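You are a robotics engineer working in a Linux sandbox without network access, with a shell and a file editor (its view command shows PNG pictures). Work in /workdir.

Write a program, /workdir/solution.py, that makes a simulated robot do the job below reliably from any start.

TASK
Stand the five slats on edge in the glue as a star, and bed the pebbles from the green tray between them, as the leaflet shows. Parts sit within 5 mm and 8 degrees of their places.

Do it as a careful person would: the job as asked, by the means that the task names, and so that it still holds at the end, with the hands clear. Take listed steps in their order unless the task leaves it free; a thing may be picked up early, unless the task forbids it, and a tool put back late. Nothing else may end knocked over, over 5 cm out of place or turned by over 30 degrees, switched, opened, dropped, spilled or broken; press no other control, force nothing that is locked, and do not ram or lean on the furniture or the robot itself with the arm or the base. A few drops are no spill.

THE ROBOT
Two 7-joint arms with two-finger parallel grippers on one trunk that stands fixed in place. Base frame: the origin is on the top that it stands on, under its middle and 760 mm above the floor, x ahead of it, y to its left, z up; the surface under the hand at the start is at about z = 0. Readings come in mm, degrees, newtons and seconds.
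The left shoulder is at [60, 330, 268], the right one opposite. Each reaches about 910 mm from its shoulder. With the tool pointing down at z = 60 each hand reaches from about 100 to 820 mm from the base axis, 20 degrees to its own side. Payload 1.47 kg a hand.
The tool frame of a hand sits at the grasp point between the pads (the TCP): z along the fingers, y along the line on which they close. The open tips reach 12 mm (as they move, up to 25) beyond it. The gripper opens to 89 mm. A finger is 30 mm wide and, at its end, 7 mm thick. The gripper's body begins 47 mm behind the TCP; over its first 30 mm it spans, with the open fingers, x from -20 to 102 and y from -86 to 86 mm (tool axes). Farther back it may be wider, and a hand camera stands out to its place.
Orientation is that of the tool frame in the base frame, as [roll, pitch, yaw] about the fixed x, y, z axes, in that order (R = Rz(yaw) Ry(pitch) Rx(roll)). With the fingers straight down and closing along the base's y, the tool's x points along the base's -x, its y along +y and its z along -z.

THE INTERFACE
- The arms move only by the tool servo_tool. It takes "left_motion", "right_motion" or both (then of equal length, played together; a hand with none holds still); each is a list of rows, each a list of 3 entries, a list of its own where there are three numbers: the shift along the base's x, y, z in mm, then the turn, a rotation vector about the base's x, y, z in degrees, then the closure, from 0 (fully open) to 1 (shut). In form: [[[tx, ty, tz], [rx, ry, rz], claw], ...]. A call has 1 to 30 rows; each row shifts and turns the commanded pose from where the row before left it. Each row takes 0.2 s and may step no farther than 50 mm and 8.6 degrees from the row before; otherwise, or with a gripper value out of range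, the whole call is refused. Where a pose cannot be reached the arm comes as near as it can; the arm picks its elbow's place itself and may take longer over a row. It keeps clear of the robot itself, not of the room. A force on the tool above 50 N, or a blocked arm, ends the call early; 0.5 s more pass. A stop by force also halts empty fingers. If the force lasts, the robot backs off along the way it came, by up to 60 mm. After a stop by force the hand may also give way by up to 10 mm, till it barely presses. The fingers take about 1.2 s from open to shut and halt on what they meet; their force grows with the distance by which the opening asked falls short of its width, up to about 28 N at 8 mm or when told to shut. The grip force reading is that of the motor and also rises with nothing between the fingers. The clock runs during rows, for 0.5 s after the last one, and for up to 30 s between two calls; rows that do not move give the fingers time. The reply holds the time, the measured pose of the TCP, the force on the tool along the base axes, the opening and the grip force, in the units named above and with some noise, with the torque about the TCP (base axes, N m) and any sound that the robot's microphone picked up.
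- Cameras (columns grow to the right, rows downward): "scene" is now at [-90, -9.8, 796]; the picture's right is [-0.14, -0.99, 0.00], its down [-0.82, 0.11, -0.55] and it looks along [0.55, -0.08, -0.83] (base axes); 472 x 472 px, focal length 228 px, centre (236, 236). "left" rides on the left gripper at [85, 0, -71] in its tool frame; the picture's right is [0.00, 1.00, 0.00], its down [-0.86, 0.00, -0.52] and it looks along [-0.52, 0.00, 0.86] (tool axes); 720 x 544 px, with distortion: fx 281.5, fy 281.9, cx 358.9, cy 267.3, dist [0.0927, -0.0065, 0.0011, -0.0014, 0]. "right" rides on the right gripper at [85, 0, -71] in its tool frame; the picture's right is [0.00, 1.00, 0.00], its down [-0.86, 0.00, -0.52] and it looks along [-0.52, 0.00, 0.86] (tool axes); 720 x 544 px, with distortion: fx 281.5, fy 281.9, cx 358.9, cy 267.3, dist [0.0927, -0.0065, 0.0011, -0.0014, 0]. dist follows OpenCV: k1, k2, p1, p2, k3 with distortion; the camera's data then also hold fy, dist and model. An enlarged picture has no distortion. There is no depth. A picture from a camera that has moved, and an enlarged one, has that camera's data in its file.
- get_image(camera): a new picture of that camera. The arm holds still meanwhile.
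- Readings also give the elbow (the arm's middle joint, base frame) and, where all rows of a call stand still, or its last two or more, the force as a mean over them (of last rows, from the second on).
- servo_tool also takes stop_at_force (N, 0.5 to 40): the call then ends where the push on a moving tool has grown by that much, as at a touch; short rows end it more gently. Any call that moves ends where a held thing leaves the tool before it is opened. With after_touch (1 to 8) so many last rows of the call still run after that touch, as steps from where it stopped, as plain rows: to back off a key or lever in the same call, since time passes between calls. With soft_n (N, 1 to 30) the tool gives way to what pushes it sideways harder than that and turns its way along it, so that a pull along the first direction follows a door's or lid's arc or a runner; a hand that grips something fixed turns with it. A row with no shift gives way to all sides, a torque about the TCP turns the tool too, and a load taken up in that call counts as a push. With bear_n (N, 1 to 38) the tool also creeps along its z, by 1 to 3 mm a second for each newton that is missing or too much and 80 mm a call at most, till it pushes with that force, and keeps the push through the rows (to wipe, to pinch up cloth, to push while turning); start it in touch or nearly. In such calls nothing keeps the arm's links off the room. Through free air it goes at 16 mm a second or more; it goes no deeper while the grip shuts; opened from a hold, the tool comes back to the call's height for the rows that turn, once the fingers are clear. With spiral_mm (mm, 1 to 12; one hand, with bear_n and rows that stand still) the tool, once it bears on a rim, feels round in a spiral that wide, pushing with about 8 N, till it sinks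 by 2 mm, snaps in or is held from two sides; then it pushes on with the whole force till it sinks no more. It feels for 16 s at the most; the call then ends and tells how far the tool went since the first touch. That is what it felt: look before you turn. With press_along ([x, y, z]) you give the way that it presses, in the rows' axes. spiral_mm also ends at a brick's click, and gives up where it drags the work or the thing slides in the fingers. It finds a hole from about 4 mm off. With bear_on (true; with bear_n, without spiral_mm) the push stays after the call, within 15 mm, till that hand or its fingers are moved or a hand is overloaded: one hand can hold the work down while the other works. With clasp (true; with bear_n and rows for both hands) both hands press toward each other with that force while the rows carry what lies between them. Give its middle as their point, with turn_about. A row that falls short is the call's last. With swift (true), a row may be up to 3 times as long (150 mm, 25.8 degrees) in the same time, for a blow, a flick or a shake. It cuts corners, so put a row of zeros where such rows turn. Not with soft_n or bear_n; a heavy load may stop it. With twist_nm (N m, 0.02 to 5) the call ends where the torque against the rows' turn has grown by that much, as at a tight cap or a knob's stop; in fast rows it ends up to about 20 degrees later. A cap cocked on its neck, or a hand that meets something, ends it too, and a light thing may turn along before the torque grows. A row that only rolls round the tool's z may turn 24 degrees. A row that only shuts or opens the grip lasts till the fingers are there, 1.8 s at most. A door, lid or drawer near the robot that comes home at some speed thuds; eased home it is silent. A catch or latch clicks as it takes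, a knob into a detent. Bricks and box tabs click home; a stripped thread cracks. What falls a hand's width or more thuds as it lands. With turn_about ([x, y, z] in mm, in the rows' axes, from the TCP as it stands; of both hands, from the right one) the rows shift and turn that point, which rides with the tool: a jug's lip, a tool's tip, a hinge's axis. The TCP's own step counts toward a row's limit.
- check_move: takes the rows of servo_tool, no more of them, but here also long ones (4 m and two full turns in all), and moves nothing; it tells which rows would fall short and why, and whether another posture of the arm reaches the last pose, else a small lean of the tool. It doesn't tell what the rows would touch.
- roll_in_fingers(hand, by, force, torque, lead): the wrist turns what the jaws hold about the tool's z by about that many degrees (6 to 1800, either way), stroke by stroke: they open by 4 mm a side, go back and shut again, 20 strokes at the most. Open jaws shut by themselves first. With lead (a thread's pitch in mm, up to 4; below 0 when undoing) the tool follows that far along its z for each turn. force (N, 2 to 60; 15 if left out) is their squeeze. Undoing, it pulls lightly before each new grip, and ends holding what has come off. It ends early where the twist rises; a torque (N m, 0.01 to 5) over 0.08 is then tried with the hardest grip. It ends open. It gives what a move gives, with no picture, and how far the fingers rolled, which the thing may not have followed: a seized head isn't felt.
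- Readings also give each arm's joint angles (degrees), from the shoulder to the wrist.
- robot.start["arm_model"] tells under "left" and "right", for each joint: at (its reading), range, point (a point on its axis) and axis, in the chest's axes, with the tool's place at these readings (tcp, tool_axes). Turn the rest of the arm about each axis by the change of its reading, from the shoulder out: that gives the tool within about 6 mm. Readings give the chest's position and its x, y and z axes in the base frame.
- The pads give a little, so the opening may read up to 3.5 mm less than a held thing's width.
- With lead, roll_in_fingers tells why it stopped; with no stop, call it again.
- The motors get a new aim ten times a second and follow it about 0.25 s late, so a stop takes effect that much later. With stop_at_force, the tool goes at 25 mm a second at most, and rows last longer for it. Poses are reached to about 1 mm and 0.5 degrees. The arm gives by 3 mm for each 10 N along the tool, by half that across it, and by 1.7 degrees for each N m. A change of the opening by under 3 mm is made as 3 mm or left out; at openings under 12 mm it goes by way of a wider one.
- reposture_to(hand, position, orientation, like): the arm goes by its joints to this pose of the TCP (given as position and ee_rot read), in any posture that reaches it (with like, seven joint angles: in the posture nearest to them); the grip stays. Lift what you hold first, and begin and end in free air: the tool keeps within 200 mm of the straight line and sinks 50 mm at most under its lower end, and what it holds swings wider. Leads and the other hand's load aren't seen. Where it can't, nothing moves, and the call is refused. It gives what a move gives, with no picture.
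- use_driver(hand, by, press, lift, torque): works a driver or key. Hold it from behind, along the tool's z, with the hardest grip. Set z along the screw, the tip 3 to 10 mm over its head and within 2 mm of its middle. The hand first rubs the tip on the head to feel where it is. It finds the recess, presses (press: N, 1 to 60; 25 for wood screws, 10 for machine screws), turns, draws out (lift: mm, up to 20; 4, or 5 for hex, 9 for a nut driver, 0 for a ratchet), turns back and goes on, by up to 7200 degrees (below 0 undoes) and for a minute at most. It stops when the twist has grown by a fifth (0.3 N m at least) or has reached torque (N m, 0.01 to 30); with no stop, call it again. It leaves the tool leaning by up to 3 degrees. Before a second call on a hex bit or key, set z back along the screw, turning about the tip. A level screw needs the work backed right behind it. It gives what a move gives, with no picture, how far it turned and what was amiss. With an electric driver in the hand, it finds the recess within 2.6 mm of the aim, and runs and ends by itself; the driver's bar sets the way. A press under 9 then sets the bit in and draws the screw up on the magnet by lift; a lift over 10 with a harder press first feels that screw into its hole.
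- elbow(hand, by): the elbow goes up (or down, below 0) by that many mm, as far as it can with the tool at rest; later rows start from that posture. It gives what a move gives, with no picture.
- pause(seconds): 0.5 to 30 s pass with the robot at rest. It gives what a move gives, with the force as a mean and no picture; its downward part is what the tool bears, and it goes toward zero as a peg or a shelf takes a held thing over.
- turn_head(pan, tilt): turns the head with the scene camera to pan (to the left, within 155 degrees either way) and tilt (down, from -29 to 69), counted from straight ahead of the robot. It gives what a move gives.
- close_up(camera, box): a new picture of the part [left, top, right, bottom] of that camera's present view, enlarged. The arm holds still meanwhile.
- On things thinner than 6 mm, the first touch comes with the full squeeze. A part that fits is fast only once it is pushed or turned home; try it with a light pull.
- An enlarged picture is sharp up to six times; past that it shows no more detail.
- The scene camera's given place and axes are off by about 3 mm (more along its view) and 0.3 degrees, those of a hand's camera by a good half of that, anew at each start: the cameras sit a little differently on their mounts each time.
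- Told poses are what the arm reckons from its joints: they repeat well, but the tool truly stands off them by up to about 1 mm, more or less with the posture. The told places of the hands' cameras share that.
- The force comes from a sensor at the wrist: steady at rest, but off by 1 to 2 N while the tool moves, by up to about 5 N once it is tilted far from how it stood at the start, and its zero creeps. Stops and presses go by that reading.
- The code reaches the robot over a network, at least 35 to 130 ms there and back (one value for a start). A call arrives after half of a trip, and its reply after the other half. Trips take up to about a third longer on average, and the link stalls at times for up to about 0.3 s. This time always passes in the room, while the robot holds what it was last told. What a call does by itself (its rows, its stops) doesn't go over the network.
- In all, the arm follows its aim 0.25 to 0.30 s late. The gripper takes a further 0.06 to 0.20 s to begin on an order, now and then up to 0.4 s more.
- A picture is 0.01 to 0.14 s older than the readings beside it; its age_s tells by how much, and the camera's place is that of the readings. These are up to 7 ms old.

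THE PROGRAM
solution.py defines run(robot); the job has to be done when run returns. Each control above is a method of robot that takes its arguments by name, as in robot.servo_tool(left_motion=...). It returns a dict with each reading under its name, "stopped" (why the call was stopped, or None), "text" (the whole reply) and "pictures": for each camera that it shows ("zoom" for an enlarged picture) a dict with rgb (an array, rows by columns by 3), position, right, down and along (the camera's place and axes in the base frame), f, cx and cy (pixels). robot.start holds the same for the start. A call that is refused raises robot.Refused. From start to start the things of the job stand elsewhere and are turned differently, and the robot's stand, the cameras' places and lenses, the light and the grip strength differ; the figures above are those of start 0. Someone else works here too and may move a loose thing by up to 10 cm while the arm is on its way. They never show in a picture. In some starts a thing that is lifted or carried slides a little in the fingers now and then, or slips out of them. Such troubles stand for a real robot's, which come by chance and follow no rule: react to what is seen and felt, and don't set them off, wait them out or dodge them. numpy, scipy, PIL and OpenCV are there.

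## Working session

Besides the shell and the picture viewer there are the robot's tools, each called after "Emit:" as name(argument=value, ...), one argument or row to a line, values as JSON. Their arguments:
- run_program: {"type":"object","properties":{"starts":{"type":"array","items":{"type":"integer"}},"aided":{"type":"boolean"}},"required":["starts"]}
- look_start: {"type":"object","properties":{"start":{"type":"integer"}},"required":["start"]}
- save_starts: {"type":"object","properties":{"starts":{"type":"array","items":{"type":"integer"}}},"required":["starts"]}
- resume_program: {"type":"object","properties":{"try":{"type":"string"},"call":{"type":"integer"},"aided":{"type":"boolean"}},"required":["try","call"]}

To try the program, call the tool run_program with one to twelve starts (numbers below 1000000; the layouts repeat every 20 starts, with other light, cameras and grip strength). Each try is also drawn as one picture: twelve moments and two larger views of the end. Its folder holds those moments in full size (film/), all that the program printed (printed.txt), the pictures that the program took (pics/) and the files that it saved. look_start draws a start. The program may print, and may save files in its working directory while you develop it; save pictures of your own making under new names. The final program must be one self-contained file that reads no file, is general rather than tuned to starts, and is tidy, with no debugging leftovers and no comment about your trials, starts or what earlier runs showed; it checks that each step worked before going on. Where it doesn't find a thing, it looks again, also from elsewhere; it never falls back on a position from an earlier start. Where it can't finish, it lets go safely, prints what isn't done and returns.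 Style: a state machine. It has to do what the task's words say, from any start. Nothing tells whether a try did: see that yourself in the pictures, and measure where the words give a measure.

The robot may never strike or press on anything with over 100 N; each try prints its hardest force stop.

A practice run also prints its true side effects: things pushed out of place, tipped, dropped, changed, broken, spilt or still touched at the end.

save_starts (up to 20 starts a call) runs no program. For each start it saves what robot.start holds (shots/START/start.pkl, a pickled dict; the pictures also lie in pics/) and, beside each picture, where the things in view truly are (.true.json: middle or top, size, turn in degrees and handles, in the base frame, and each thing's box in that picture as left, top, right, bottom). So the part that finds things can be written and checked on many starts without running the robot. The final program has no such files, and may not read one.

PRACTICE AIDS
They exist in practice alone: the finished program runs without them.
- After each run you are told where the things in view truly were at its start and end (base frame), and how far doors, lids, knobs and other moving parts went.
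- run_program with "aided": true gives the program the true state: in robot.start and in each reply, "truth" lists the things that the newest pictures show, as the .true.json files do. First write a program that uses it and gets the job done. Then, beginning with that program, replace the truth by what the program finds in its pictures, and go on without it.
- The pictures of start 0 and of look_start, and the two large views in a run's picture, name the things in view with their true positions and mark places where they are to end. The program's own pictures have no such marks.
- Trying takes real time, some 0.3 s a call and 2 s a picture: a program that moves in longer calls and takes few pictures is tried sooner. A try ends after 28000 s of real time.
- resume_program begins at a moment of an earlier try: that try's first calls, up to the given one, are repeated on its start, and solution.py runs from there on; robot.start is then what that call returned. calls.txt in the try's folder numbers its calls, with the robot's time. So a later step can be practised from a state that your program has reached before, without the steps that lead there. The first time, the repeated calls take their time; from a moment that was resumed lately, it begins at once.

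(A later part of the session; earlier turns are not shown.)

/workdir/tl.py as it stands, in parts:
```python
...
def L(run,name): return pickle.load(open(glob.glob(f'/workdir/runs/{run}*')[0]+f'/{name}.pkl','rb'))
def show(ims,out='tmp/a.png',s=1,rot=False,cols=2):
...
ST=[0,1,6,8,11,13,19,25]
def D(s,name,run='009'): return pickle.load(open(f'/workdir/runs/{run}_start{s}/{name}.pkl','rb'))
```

View /workdir/tmp/a.png

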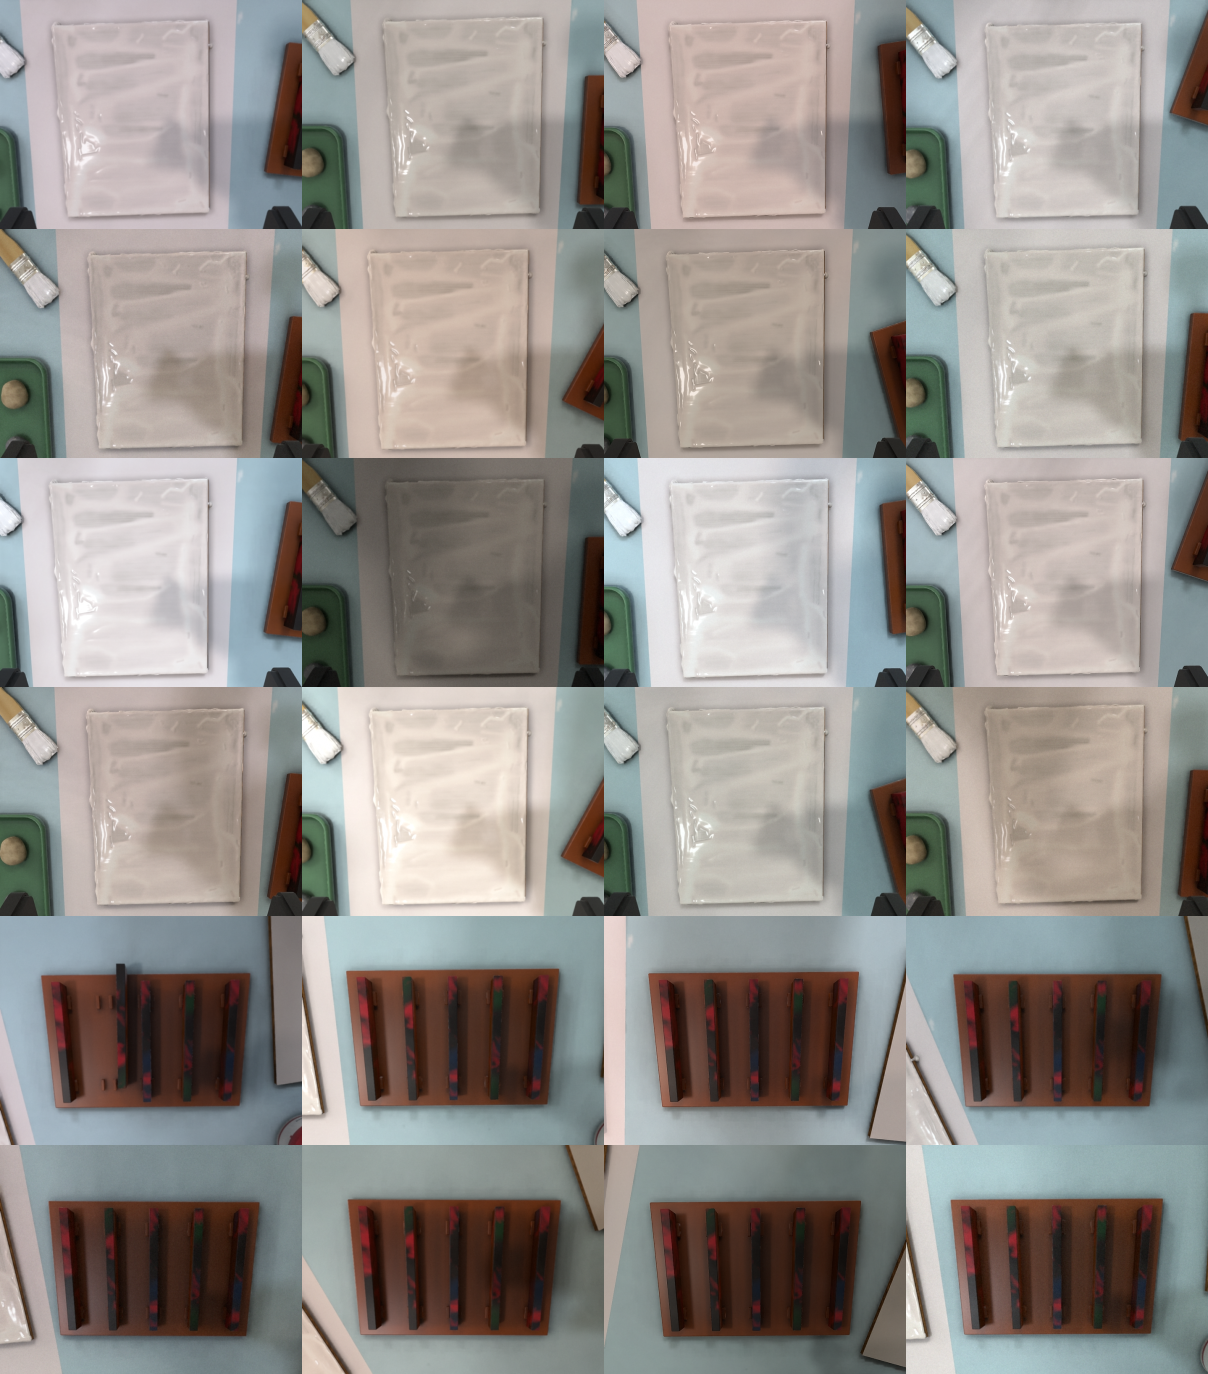

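View /workdir/tmp/b.png

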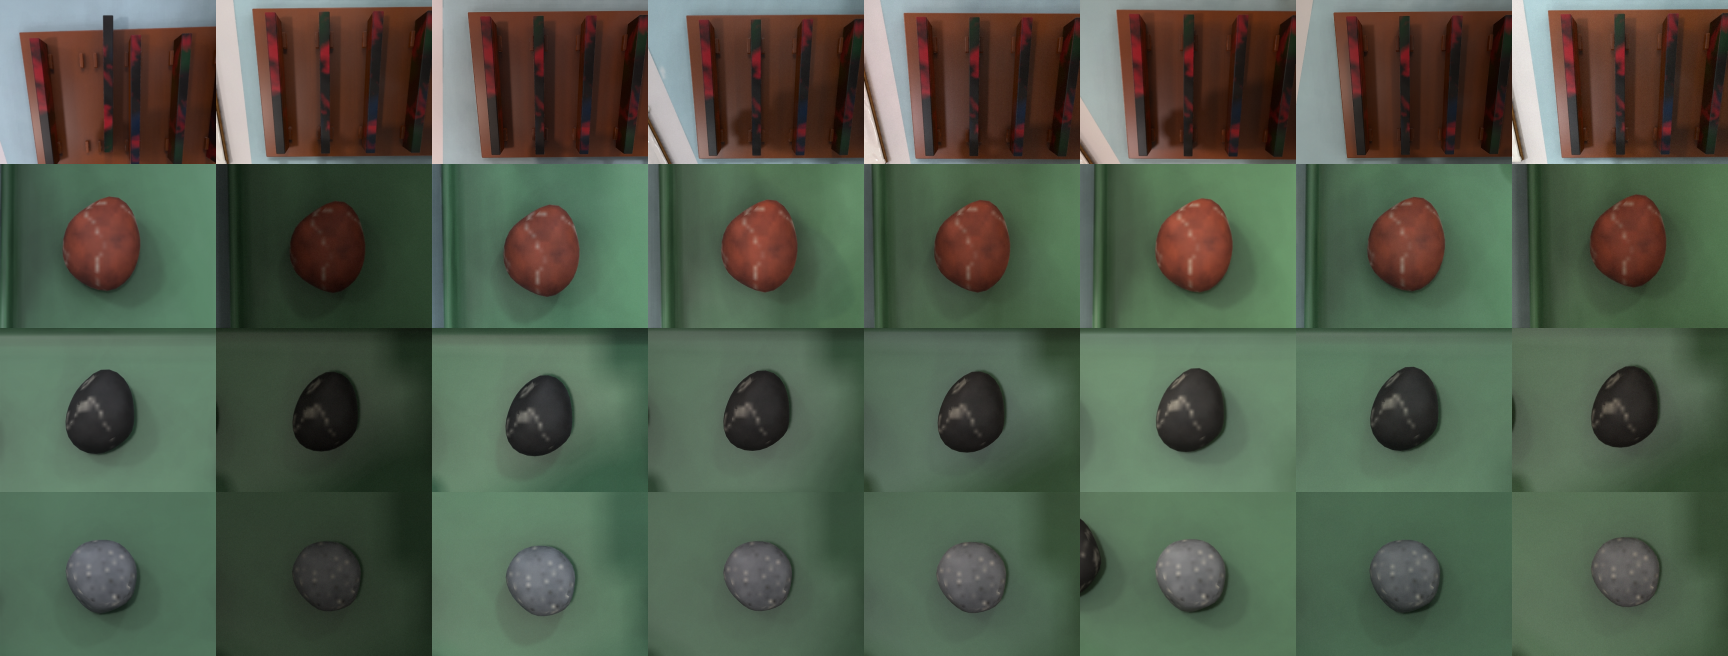

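```bash
cd /workdir; ls; cat lib0.py; cat tl.py; cat geo.py; cat solution.py
```

```text
an1.py
an2.py
an3.py
an4.py
an5.py
geo.py
lib0.py
opt.py
pics
runs
shots
solution.py
start0
tl.py
tmp
import numpy as np, cv2, pickle
from scipy.spatial.transform import Rotation as Rot
DOWN=np.diag([-1.,1.,-1.])
def Rz(a): return Rot.from_euler('z',a,degrees=True).as_matrix()
def Ry(a): return Rot.from_euler('y',a,degrees=True).as_matrix()
class Rb:
    def __init__(s,robot):
        s.r=robot; s.last=robot.start; s.claw={'left':0.,'right':0.}; s.n=0
    def pose(s,h):
        return np.array(s.last[h+'_position'],float), Rot.from_euler('xyz',s.last[h+'_ee_rot'],degrees=True).as_matrix()
    def move(s,h,p=None,R=None,claw=None,step=40,rs=8,hold=0,**kw):
        p0,R0=s.pose(h)
        p=p0 if p is None else np.array(p,float); R=R0 if R is None else R
        if claw is not None: s.claw[h]=claw
        d=p-p0; rv=Rot.from_matrix(R@R0.T).as_rotvec(degrees=True)
        n=int(max(1,np.ceil(np.linalg.norm(d)/step),np.ceil(np.linalg.norm(rv)/rs)))
        rows=[[list(map(float,d/n)),list(map(float,rv/n)),s.claw[h]]]*n+[[[0,0,0],[0,0,0],s.claw[h]]]*hold
        for i in range(0,len(rows),30):
            s.last=s.r.servo_tool(**{h+'_motion':rows[i:i+30]},**kw)
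        q,Q=s.pose(h)
        print('move',h,p.round(1),'->',q,s.last[h+'_ee_rot'],'F',s.last[h+'_force'],'op',s.last[h+'_opening'],'gf',s.last[h+'_grip_force'],'stop',s.last['stopped'],'t',s.last['time'],list(s.last.get('pictures',{}).keys()))
        return s.last
    def save(s,name,pic):
        pickle.dump(pic,open(name+'.pkl','wb'))
    def img(s,cam,name):
        r=s.r.get_image(camera=cam); s.save(name,r['pictures'][cam]); return r['pictures'][cam]
    def zoom(s,cam,box,name):
        r=s.r.close_up(camera=cam,box=[int(b) for b in box]); s.save(name,r['pictures']['zoom']); return r['pictures']['zoom']
def project(pic,P):
    P=np.atleast_2d(np.array(P,float))-pic['position']
    x=P@pic['right'];y=P@pic['down'];z=P@pic['along']
    x=x/z;y=y/z
    if 'dist' in pic and pic['dist'] is not None:
        k1,k2,p1,p2,k3=pic['dist'];r=x*x+y*y;g=1+k1*r+k2*r*r+k3*r**3
        x,y=x*g+2*p1*x*y+p2*(r+2*x*x),y*g+p1*(r+2*y*y)+2*p2*x*y
    return np.c_[pic['f']*x+pic['cx'],pic.get('fy',pic['f'])*y+pic['cy']]
def boxof(pic,P,m=0):
    u=project(pic,P); return [max(0,u[:,0].min()-m),max(0,u[:,1].min()-m),min(pic['rgb'].shape[1],u[:,0].max()+m),min(pic['rgb'].shape[0],u[:,1].max()+m)]
def ray(pic,uv):
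    uv=np.atleast_2d(np.array(uv,float))
    x=(uv[:,0]-pic['cx'])/pic['f'];y=(uv[:,1]-pic['cy'])/pic.get('fy',pic['f'])
    if pic.get('dist') is not None:
        q=cv2.undistortPoints(np.c_[x,y].reshape(-1,1,2),np.eye(3),np.array(pic['dist'])).reshape(-1,2);x,y=q[:,0],q[:,1]
    return x[:,None]*pic['right']+y[:,None]*pic['down']+pic['along']
def tri(obs):
    A=np.zeros((3,3));b=np.zeros(3)
    for pic,uv in obs:
        d=ray(pic,uv)[0];d/=np.linalg.norm(d);M=np.eye(3)-np.outer(d,d);A+=M;b+=M@pic['position']
    return np.linalg.solve(A,b)
def ortho(pic,c,z,w,h,res,yaw=0):
    # rows: -x (far is up), cols: -y
    j,i=np.meshgrid(np.arange(int(w/res)),np.arange(int(h/res)))
    a=(h/2-(i+.5)*res);b=(w/2-(j+.5)*res)
    cs,sn=np.cos(np.radians(yaw)),np.sin(np.radians(yaw))
    P=np.c_[(c[0]+a*cs-b*sn).ravel(),(c[1]+a*sn+b*cs).ravel(),np.full(a.size,z)]
    u=project(pic,P).astype(np.float32).reshape(a.shape+(2,))
    return cv2.remap(pic['rgb'],u[...,0],u[...,1],cv2.INTER_CUBIC)
CAM=np.array([85.,0,-71])
def campose(c,R): return np.array(c,float)-R@CAM
def claw_of(op): return float(np.clip(1-op/88.9,0,1))
class Rc(Rb):
    """tracks the commanded pose"""
    def __init__(s,robot):
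        super().__init__(robot); s.cmd={h:s.pose(h) for h in ('left','right')}
        s.claw={h:claw_of(robot.start[h+'_opening']) if robot.start[h+'_grip_force']<5 else 1. for h in ('left','right')}
    def move(s,h,p=None,R=None,op=None,step=40,rs=8,hold=0,tag='',**kw):
        p0,R0=s.cmd[h]
        p=p0 if p is None else np.array(p,float); R=R0 if R is None else R
        if op is not None: s.claw[h]=claw_of(op)
        d=p-p0; rv=Rot.from_matrix(R@R0.T).as_rotvec(degrees=True)
        n=int(max(1,np.ceil(np.linalg.norm(d)/step),np.ceil(np.linalg.norm(rv)/rs)))
        rows=[[list(map(float,d/n)),list(map(float,rv/n)),s.claw[h]]]*n+[[[0,0,0],[0,0,0],s.claw[h]]]*hold
        s.cmd[h]=(p,R)
        for i in range(0,len(rows),30):
            s.last=s.r.servo_tool(**{h+'_motion':rows[i:i+30]},**kw)
            if s.last['stopped']:
                q,_=s.pose(h); t=np.dot(q-p0,d)/max(np.dot(d,d),1e-9)
                s.cmd[h]=(p0+d*t,R); break
        q,Q=s.pose(h)
        if tag: print(tag,h[0],p.round(1),'->',q,'rot err',Rot.from_matrix(Q@R.T).as_rotvec(degrees=True).round(1),'F',s.last[h+'_force'],'op',s.last[h+'_opening'],'gf',s.last[h+'_grip_force'],'j7',s.last[h+'_joint angles'][6],'t',s.last['time'],(s.last['stopped'] or '')[:75], [l for l in s.last['text'].split('\n') if 'sound' in l or 'hear' in l] or '')
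        return s.last
    def by(s,h,d,**kw): return s.move(h,s.cmd[h][0]+np.array(d,float),**kw)
    def truth(s,near,cam='scene'):
        r=s.r.get_image(camera=cam)
        t=r['truth']; t=t['things'] if isinstance(t,dict) else t
        t=min(t,key=lambda t:np.linalg.norm(np.array(t['centre'][:2])-near[:2])); print('   truth',{k:v for k,v in t.items() if k!='box'}); return t
import pickle,cv2,numpy as np,sys,json,glob
def L(run,name): return pickle.load(open(glob.glob(f'/workdir/runs/{run}*')[0]+f'/{name}.pkl','rb'))
def show(ims,out='tmp/a.png',s=1,rot=False,cols=2):
    o=[]
    for im in ims:
        if rot: im=cv2.rotate(im,cv2.ROTATE_180)
        if im.ndim==2: im=np.dstack([im]*3)
        o.append(cv2.resize(im,None,fx=s,fy=s,interpolation=cv2.INTER_CUBIC if s>=1 else cv2.INTER_AREA))
    H=max(i.shape[0] for i in o);W=max(i.shape[1] for i in o)
    cols=min(cols,len(o)); rows=-(-len(o)//cols)
    M=np.zeros((H*rows,W*cols,3),np.uint8)
    for k,i in enumerate(o): M[k//cols*H:k//cols*H+i.shape[0],k%cols*W:k%cols*W+i.shape[1]]=i
    cv2.imwrite('/workdir/'+out,M[:,:,::-1])
def P(run,name):
    d=glob.glob(f'/workdir/runs/{run}*')[0]+'/pics/'+name
    p=json.load(open(d+'.json')); p={k:(np.array(v,float) if isinstance(v,list) else v) for k,v in p.items()}
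    p['rgb']=cv2.imread(d+'.png')[:,:,::-1].copy(); return p
ST=[0,1,6,8,11,13,19,25]
def D(s,name,run='009'): return pickle.load(open(f'/workdir/runs/{run}_start{s}/{name}.pkl','rb'))
import numpy as np,pickle
from scipy import ndimage as ni
import cv2
plan=pickle.load(open('/workdir/tmp/plan.pkl','rb'))
def rot(a): a=np.radians(a); return np.array([[np.cos(a),-np.sin(a)],[np.sin(a),np.cos(a)]])
def near(x,y): return min(plan,key=lambda p:np.hypot(p[0]-x,p[1]-y))
def radial(X,c,n=180):
    d=X-c; a=np.arctan2(d[:,1],d[:,0]); r=np.hypot(*d.T); t=np.arange(n)*2*np.pi/n
    return np.interp(t,a,r,period=2*np.pi)
PL={'tan':[(75.2,19.8),(75.2,-19.8),(-75.2,19.8),(-75.2,-19.8)],'red':[(42.6,0),(-42.6,0)],'black':[(20.3,42.6),(20.3,-42.6),(-20.3,42.6),(-20.3,-42.6)],'grey':[(45.5,60.8),(45.5,-60.8),(-45.5,60.8),(-45.5,-60.8)]}
HT={'tan':17,'red':18,'black':16,'grey':15}
if __name__=='__main__':
    for k,v in PL.items():
        rs=[radial(near(*c)[3],np.array(near(*c)[:2]),720) for c in v]
        F=[np.fft.rfft(r)/720 for r in rs]
        for c,r,f in zip(v,rs,F):
            cc=np.fft.irfft(np.fft.rfft(r-r.mean())*np.conj(np.fft.rfft(rs[0]-rs[0].mean())))
            i=cc.argmax(); j=(i+360+np.arange(-80,81))%720; i2=j[cc[j].argmax()]
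            print(k,c,'rel',(i/2+180)%360-180,'rms %.2f'%np.std(r-np.roll(rs[0],i)),'flip rms %.2f'%np.std(r-np.roll(rs[0],i2)),'amp',(2*np.abs(f[:7])).round(2))
import numpy as np, cv2, pickle
from scipy.spatial.transform import Rotation as Rot
DOWN=np.diag([-1.,1.,-1.])
def Rz(a): return Rot.from_euler('z',a,degrees=True).as_matrix()
def Ry(a): return Rot.from_euler('y',a,degrees=True).as_matrix()
class Rb:
    def __init__(s,robot):
        s.r=robot; s.last=robot.start; s.claw={'left':0.,'right':0.}; s.n=0
    def pose(s,h):
        return np.array(s.last[h+'_position'],float), Rot.from_euler('xyz',s.last[h+'_ee_rot'],degrees=True).as_matrix()
    def move(s,h,p=None,R=None,claw=None,step=40,rs=8,hold=0,**kw):
        p0,R0=s.pose(h)
        p=p0 if p is None else np.array(p,float); R=R0 if R is None else R
        if claw is not None: s.claw[h]=claw
        d=p-p0; rv=Rot.from_matrix(R@R0.T).as_rotvec(degrees=True)
        n=int(max(1,np.ceil(np.linalg.norm(d)/step),np.ceil(np.linalg.norm(rv)/rs)))
        rows=[[list(map(float,d/n)),list(map(float,rv/n)),s.claw[h]]]*n+[[[0,0,0],[0,0,0],s.claw[h]]]*hold
        for i in range(0,len(rows),30):
            s.last=s.r.servo_tool(**{h+'_motion':rows[i:i+30]},**kw)
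        q,Q=s.pose(h)
        print('move',h,p.round(1),'->',q,s.last[h+'_ee_rot'],'F',s.last[h+'_force'],'op',s.last[h+'_opening'],'gf',s.last[h+'_grip_force'],'stop',s.last['stopped'],'t',s.last['time'],list(s.last.get('pictures',{}).keys()))
        return s.last
    def save(s,name,pic):
        pickle.dump(pic,open(name+'.pkl','wb'))
    def img(s,cam,name):
        r=s.r.get_image(camera=cam); s.save(name,r['pictures'][cam]); return r['pictures'][cam]
    def zoom(s,cam,box,name):
        r=s.r.close_up(camera=cam,box=[int(b) for b in box]); s.save(name,r['pictures']['zoom']); return r['pictures']['zoom']
def project(pic,P):
    P=np.atleast_2d(np.array(P,float))-pic['position']
    x=P@pic['right'];y=P@pic['down'];z=P@pic['along']
    x=x/z;y=y/z
    if 'dist' in pic and pic['dist'] is not None:
        k1,k2,p1,p2,k3=pic['dist'];r=x*x+y*y;g=1+k1*r+k2*r*r+k3*r**3
        x,y=x*g+2*p1*x*y+p2*(r+2*x*x),y*g+p1*(r+2*y*y)+2*p2*x*y
    return np.c_[pic['f']*x+pic['cx'],pic.get('fy',pic['f'])*y+pic['cy']]
def boxof(pic,P,m=0):
    u=project(pic,P); return [max(0,u[:,0].min()-m),max(0,u[:,1].min()-m),min(pic['rgb'].shape[1],u[:,0].max()+m),min(pic['rgb'].shape[0],u[:,1].max()+m)]
def ray(pic,uv):
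    uv=np.atleast_2d(np.array(uv,float))
    x=(uv[:,0]-pic['cx'])/pic['f'];y=(uv[:,1]-pic['cy'])/pic.get('fy',pic['f'])
    if pic.get('dist') is not None:
        q=cv2.undistortPoints(np.c_[x,y].reshape(-1,1,2),np.eye(3),np.array(pic['dist'])).reshape(-1,2);x,y=q[:,0],q[:,1]
    return x[:,None]*pic['right']+y[:,None]*pic['down']+pic['along']
def tri(obs):
    A=np.zeros((3,3));b=np.zeros(3)
    for pic,uv in obs:
        d=ray(pic,uv)[0];d/=np.linalg.norm(d);M=np.eye(3)-np.outer(d,d);A+=M;b+=M@pic['position']
    return np.linalg.solve(A,b)
def ortho(pic,c,z,w,h,res,yaw=0):
    # rows: -x (far is up), cols: -y
    j,i=np.meshgrid(np.arange(int(w/res)),np.arange(int(h/res)))
    a=(h/2-(i+.5)*res);b=(w/2-(j+.5)*res)
    cs,sn=np.cos(np.radians(yaw)),np.sin(np.radians(yaw))
    P=np.c_[(c[0]+a*cs-b*sn).ravel(),(c[1]+a*sn+b*cs).ravel(),np.full(a.size,z)]
    u=project(pic,P).astype(np.float32).reshape(a.shape+(2,))
    return cv2.remap(pic['rgb'],u[...,0],u[...,1],cv2.INTER_CUBIC)
CAM=np.array([85.,0,-71])
def campose(c,R): return np.array(c,float)-R@CAM
def claw_of(op): return float(np.clip(1-op/88.9,0,1))
class Rc(Rb):
    """tracks the commanded pose"""
    def __init__(s,robot):
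        super().__init__(robot); s.cmd={h:s.pose(h) for h in ('left','right')}
        s.claw={h:claw_of(robot.start[h+'_opening']) if robot.start[h+'_grip_force']<5 else 1. for h in ('left','right')}
    def move(s,h,p=None,R=None,op=None,step=40,rs=8,hold=0,tag='',**kw):
        p0,R0=s.cmd[h]
        p=p0 if p is None else np.array(p,float); R=R0 if R is None else R
        if op is not None: s.claw[h]=claw_of(op)
        d=p-p0; rv=Rot.from_matrix(R@R0.T).as_rotvec(degrees=True)
        n=int(max(1,np.ceil(np.linalg.norm(d)/step),np.ceil(np.linalg.norm(rv)/rs)))
        rows=[[list(map(float,d/n)),list(map(float,rv/n)),s.claw[h]]]*n+[[[0,0,0],[0,0,0],s.claw[h]]]*hold
        s.cmd[h]=(p,R)
        for i in range(0,len(rows),30):
            s.last=s.r.servo_tool(**{h+'_motion':rows[i:i+30]},**kw)
            if s.last['stopped']:
                q,_=s.pose(h); t=np.dot(q-p0,d)/max(np.dot(d,d),1e-9)
                s.cmd[h]=(p0+d*t,R); break
        q,Q=s.pose(h)
        if tag: print(tag,h[0],p.round(1),'->',q,'rot err',Rot.from_matrix(Q@R.T).as_rotvec(degrees=True).round(1),'F',s.last[h+'_force'],'op',s.last[h+'_opening'],'gf',s.last[h+'_grip_force'],'j7',s.last[h+'_joint angles'][6],'t',s.last['time'],(s.last['stopped'] or '')[:75], [l for l in s.last['text'].split('\n') if 'sound' in l or 'hear' in l] or '')
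        return s.last
    def by(s,h,d,**kw): return s.move(h,s.cmd[h][0]+np.array(d,float),**kw)
    def truth(s,near,cam='scene'):
        r=s.r.get_image(camera=cam)
        t=r['truth']; t=t['things'] if isinstance(t,dict) else t
        t=min(t,key=lambda t:np.linalg.norm(np.array(t['centre'][:2])-near[:2])); print('   truth',{k:v for k,v in t.items() if k!='box'}); return t
def things(r):
    t=r.get('truth',[]); return t['things'] if isinstance(t,dict) else t
def shot(b,h,name,pts=None,box=None):
    if pts is not None:
        p,R=b.pose(h); M=np.array([[0,1,0],[-.8563,0,-.5165],[-.5165,0,.8563]])@R.T
        cam=dict(b.r.start['pictures'][h],position=p+R@CAM,right=M[0],down=M[1],along=M[2]); box=boxof(cam,pts)
    r=b.r.get_image(camera=h) if box is None else b.r.close_up(camera=h,box=[int(x) for x in box])
    pic=dict(r['pictures'][h if box is None else 'zoom']); pic['truth']=things(r); pic['hand']=h
    pic['read']={k:v for k,v in r.items() if k.startswith(h)}
    b.save(name,pic); return pic
def sq(c,z,a,b=None,yaw=0): return [np.array([c[0],c[1],z])+Rz(yaw)@[i*a,j*(b or a),0] for i in (1,-1) for j in (1,-1)]
def run(robot):
    b=Rc(robot)
    b.move('right',[400,-400,280],DOWN,tag='park')
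    b.move('left',[420,40,280],DOWN,hold=1,tag='survey')
    p=shot(b,'left','l_survey')
    sl=[t for t in p['truth'] if 'slat' in t['name']]
    rc=np.mean([t['centre'] for t in sl],0)
    b.move('left',[370,rc[1]-230,60],Rz(60)@DOWN,hold=1) if False else None
    b.move('left',[390,rc[1]-200,100],Rz(80)@DOWN,hold=1)
    p=shot(b,'left','l_low')
    pan=[t for t in p['truth'] if 'panel' in t['name']]; print([{k:v for k,v in t.items() if k!='box'} for t in p['truth'] if 'slat' not in t['name'] and 'oval' not in t['name']])
    B=np.array(pan[0]['centre'][:2]) if pan else np.array([355,rc[1]-230])
    for h in ('left','right'):
        R=Ry(22)@DOWN
        b.move(h,campose([B[0]-10,B[1],300],R),R,hold=1,tag='board')
        shot(b,h,h[0]+'_board',sq(B,8,112,92))
        b.move(h,[B[0]-20,B[1],90],DOWN,hold=1)
        shot(b,h,h[0]+'_fing',box=[180,220,540,400])
        if h=='left':
            yaw=sl[0]['yaw']%180-90
            R=Rz(yaw)@Ry(15)@DOWN
            b.move(h,campose([rc[0],rc[1],300],R),R,hold=1,tag='rack')
            shot(b,h,'l_rack',sq(rc,15,95,130,yaw))
            for k,t in enumerate(sl):
                R=Rz(t['yaw']%180-90)@Ry(15)@DOWN
                b.move(h,campose([*t['centre'][:2],200],R),R,hold=1)
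                shot(b,h,f'l_slat{k}',sq(t['centre'],29,64,40,yaw))
            b.move('left',[400,rc[1]+100,260],DOWN)
            b.move('right',[480,B[1]-250,260],DOWN,hold=1,tag='tray')
            shot(b,'right','r_survey')
            p=shot(b,'right','r_tray',sq([450,B[1]-255],10,110,160))
    b.move('right',[480,B[1]-330,150],DOWN,hold=1)
    p=shot(b,'right','r_low'); pe=[t for t in p['truth'] if 'oval' in t['name']]
    b.move('right',[480,B[1]-255,150],DOWN,hold=1)
    p=shot(b,'right','r_low2'); pe=[t for t in p['truth'] if 'oval' in t['name']]
    print(len(pe),[{k:v for k,v in t.items() if k!='box'} for t in p['truth'] if 'tray' in t['name']])
    R=Ry(25)@DOWN
    for k,t in enumerate(pe):
        b.move('right',campose([*t['centre'][:2],190],R),R,hold=1)
        shot(b,'right',f'r_peb{k}',sq(t['centre'],12,26))
```

View /workdir/start0/pics/000_scene.png

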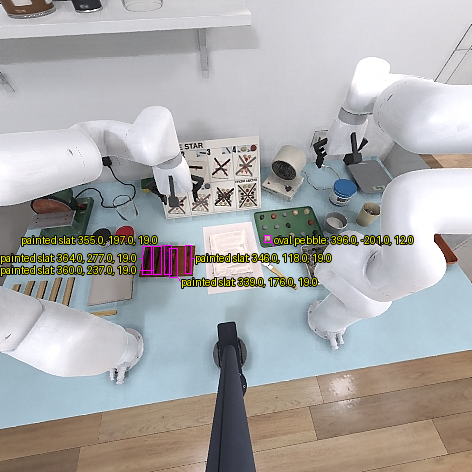

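```bash
cd /workdir; ls runs runs/005_start2 runs/009_start0 tmp; python -c "
from tl import *
p=L('005_start2','plan'); print(p['rgb'].shape)
show([p['rgb']],'tmp/a.png')
show([D(0,'l_survey')['rgb'],D(0,'r_survey')['rgb'],D(0,'l_board')['rgb'],D(0,'l_fing')['rgb']],'tmp/b.png',rot=True)
"
```

```text
runs:
002_start2
003_start2
004_start2
005_start2
006_start2
007_start2
008_start2
009_start0
009_start1
009_start11
009_start13
009_start19
009_start25
009_start6
009_start8

runs/005_start2:
calls.txt
film
film.png
fing0.pkl
fing100.pkl
fing30.pkl
fing50.pkl
fing60.pkl
fing70.pkl
fing80.pkl
fing90.pkl
leaf.pkl
pics
plan.pkl
plan0.pkl
plan1.pkl
plan2.pkl
plan3.pkl
printed.txt
side.pkl
sidez.pkl
sidez2.pkl
solution.py

runs/009_start0:
calls.txt
film
film.png
l_board.pkl
l_fing.pkl
l_low.pkl
l_rack.pkl
l_slat0.pkl
l_slat1.pkl
l_slat2.pkl
l_slat3.pkl
l_slat4.pkl
l_survey.pkl
pics
printed.txt
r_board.pkl
r_fing.pkl
r_low.pkl
r_low2.pkl
r_peb0.pkl
r_peb1.pkl
r_peb10.pkl
r_peb2.pkl
r_peb3.pkl
r_peb4.pkl
r_peb5.pkl
r_peb6.pkl
r_peb7.pkl
r_peb8.pkl
r_peb9.pkl
r_survey.pkl
r_tray.pkl
solution.py

tmp:
a.png
b.png
c.png
plan.npy
plan.pkl
scenes0.png
scenes1.png
(546, 720, 3)
```

View /workdir/tmp/a.png

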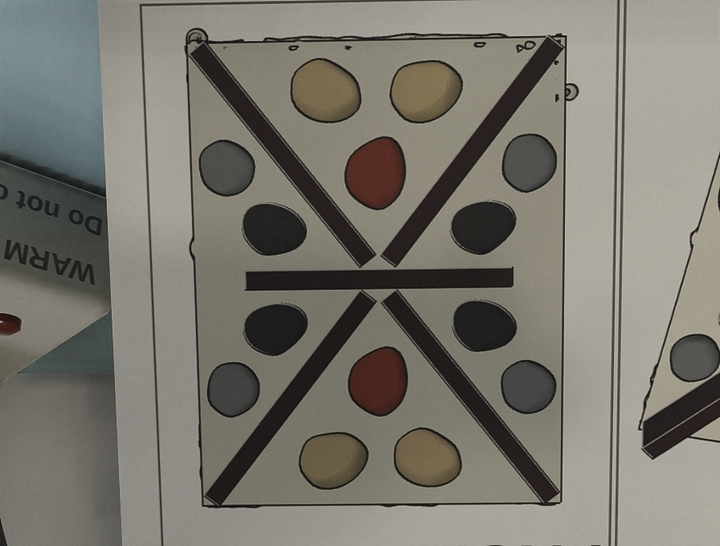

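View /workdir/tmp/b.png

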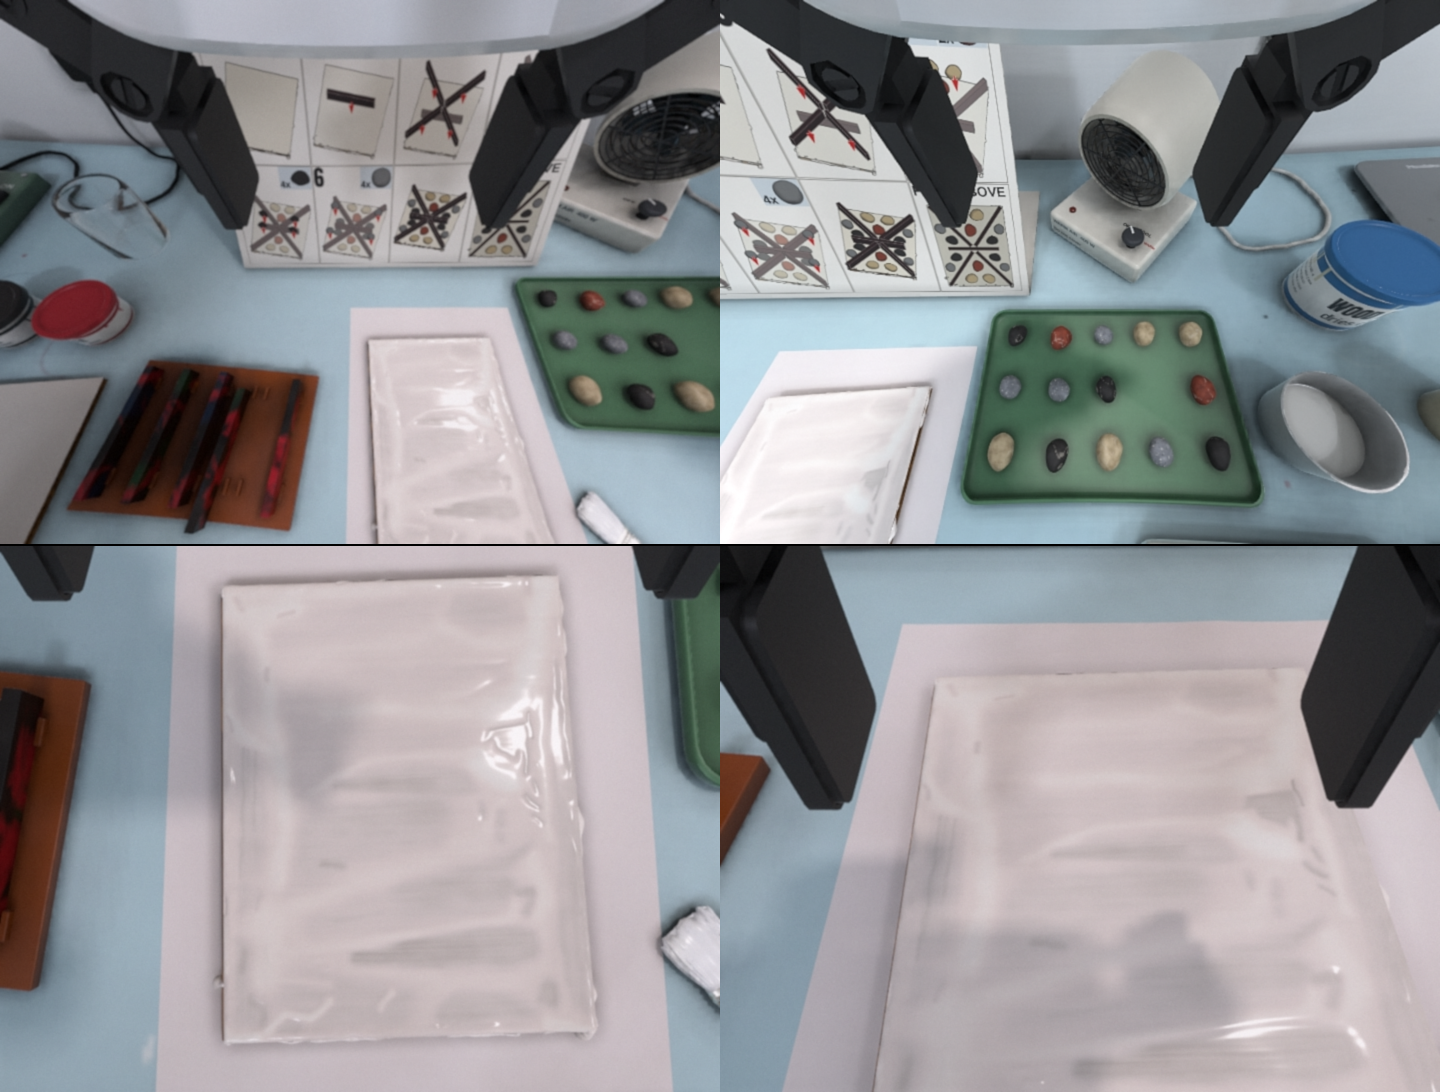

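```bash
cd /workdir; python - <<'E'
from tl import *
import json,glob
for s in range(20):
    T={}
    for f in glob.glob(f'shots/{s}/pics/*.true.json'):
        t=json.load(open(f)); t=t['things'] if isinstance(t,dict) else t
        for x in t: T[(x['name'],tuple(x['centre']))]=x
    sl=[(v['centre'][:2],v['yaw']) for k,v in T.items() if 'slat' in k[0]]
    ot=[(k[0],v['centre'],v.get('yaw')) for k,v in T.items() if 'slat' not in k[0] and 'oval' not in k[0]]
    pe=[v['centre'][:2] for k,v in T.items() if 'oval' in k[0]]
    print(s,len(pe),np.min(pe,0) if pe else '',np.max(pe,0) if pe else '',ot, sl)
for s in ST:
    for n in ('l_board','r_board','l_fing','l_low'):
        print(s,n,[{k:v for k,v in t.items() if k!='box'} for t in D(s,n)['truth'] if 'panel' in t['name']])
E
```

```text
0 11 [ 393. -403.] [ 509. -201.] [] [([364.0, 277.0], -97.0), ([360.0, 237.0], -97.0), ([355.0, 197.0], -97.0), ([339.0, 176.0], 82.0), ([346.0, 118.0], -97.0)]
1 11 [ 393. -403.] [ 509. -201.] [] [([376.0, 253.0], -90.0), ([376.0, 213.0], -90.0), ([376.0, 173.0], -90.0), ([376.0, 133.0], -90.0), ([377.0, 93.0], -90.0)]
2 11 [ 393. -403.] [ 509. -201.] [] [([308.0, 251.0], -58.0), ([329.0, 217.0], -58.0), ([350.0, 183.0], -58.0), ([371.0, 149.0], -58.0), ([392.0, 115.0], -58.0)]
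3 11 [ 393. -403.] [ 509. -201.] [] [([336.0, 251.0], -64.0), ([353.0, 215.0], -64.0), ([370.0, 179.0], -64.0), ([388.0, 143.0], -64.0), ([405.0, 107.0], -64.0)]
4 11 [ 393. -403.] [ 509. -201.] [] [([312.0, 267.0], -83.0), ([317.0, 227.0], -83.0), ([322.0, 187.0], -83.0), ([326.0, 147.0], -83.0), ([331.0, 108.0], -83.0)]
5 11 [ 393. -403.] [ 509. -201.] [] [([389.0, 255.0], -92.0), ([388.0, 215.0], -92.0), ([387.0, 175.0], -92.0), ([385.0, 135.0], -92.0), ([384.0, 95.0], -92.0)]
6 11 [ 393. -303.] [ 509. -101.] [] [([319.0, 367.0], -82.0), ([325.0, 327.0], -82.0), ([331.0, 287.0], -82.0), ([337.0, 248.0], -82.0), ([342.0, 208.0], -82.0)]
7 11 [ 393. -453.] [ 509. -251.] [] [([345.0, 219.0], -74.0), ([356.0, 181.0], -74.0), ([367.0, 142.0], -74.0), ([379.0, 104.0], -74.0), ([390.0, 65.0], -74.0)]
8 11 [ 393. -453.] [ 509. -251.] [] [([337.0, 202.0], -108.0), ([325.0, 164.0], -108.0), ([312.0, 126.0], -108.0), ([300.0, 88.0], -108.0), ([288.0, 50.0], -108.0)]
9 11 [ 392. -444.] [ 508. -242.] [] [([334.0, 210.0], -83.0), ([339.0, 171.0], -83.0), ([344.0, 131.0], -83.0), ([349.0, 91.0], -83.0), ([354.0, 51.0], -83.0)]
10 11 [ 393. -403.] [ 509. -201.] [] [([356.0, 261.0], -81.0), ([362.0, 222.0], -81.0), ([369.0, 183.0], -81.0), ([375.0, 143.0], -81.0), ([382.0, 104.0], -81.0)]
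11 11 [ 393. -353.] [ 509. -151.] [] [([399.0, 299.0], -95.0), ([396.0, 259.0], -95.0), ([392.0, 219.0], -95.0), ([388.0, 179.0], -95.0), ([385.0, 139.0], -95.0)]
12 11 [ 393. -403.] [ 509. -201.] [] [([378.0, 272.0], -104.0), ([369.0, 233.0], -104.0), ([359.0, 194.0], -104.0), ([350.0, 155.0], -104.0), ([341.0, 116.0], -104.0)]
13 11 [ 393. -403.] [ 509. -201.] [] [([422.0, 259.0], -115.0), ([405.0, 223.0], -115.0), ([388.0, 187.0], -115.0), ([371.0, 151.0], -115.0), ([354.0, 115.0], -115.0)]
14 11 [ 393. -403.] [ 509. -201.] [] [([355.0, 260.0], -78.0), ([363.0, 221.0], -78.0), ([372.0, 182.0], -78.0), ([380.0, 142.0], -78.0), ([388.0, 103.0], -78.0)]
15 11 [ 393. -453.] [ 509. -251.] [] [([372.0, 208.0], -84.0), ([375.0, 168.0], -84.0), ([379.0, 128.0], -84.0), ([383.0, 88.0], -84.0), ([387.0, 49.0], -84.0)]
16 11 [ 393. -403.] [ 509. -201.] [] [([423.0, 250.0], -116.0), ([406.0, 213.0], -116.0), ([389.0, 177.0], -116.0), ([372.0, 141.0], -116.0), ([355.0, 105.0], -116.0)]
17 11 [ 393. -403.] [ 509. -201.] [] [([330.0, 257.0], -76.0), ([340.0, 218.0], -76.0), ([349.0, 179.0], -76.0), ([358.0, 140.0], -76.0), ([368.0, 101.0], -76.0)]
18 11 [ 393. -403.] [ 509. -201.] [] [([401.0, 263.0], -100.0), ([394.0, 223.0], -100.0), ([386.0, 184.0], -100.0), ([379.0, 145.0], -100.0), ([372.0, 105.0], -100.0)]
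19 11 [ 393. -403.] [ 509. -201.] [] [([341.0, 268.0], -72.0), ([354.0, 230.0], -72.0), ([366.0, 192.0], -72.0), ([379.0, 154.0], -72.0), ([391.0, 116.0], -72.0)]
0 l_board []
0 r_board []
0 l_fing []
0 l_low []
1 l_board []
1 r_board []
1 l_fing []
1 l_low []
6 l_board []
6 r_board []
6 l_fing []
6 l_low []
8 l_board []
8 r_board []
8 l_fing []
8 l_low []
11 l_board []
11 r_board []
11 l_fing []
11 l_low []
13 l_board []
13 r_board []
13 l_fing []
13 l_low []
19 l_board []
19 r_board []
19 l_fing []
19 l_low []
25 l_board []
25 r_board []
25 l_fing []
25 l_low []
```

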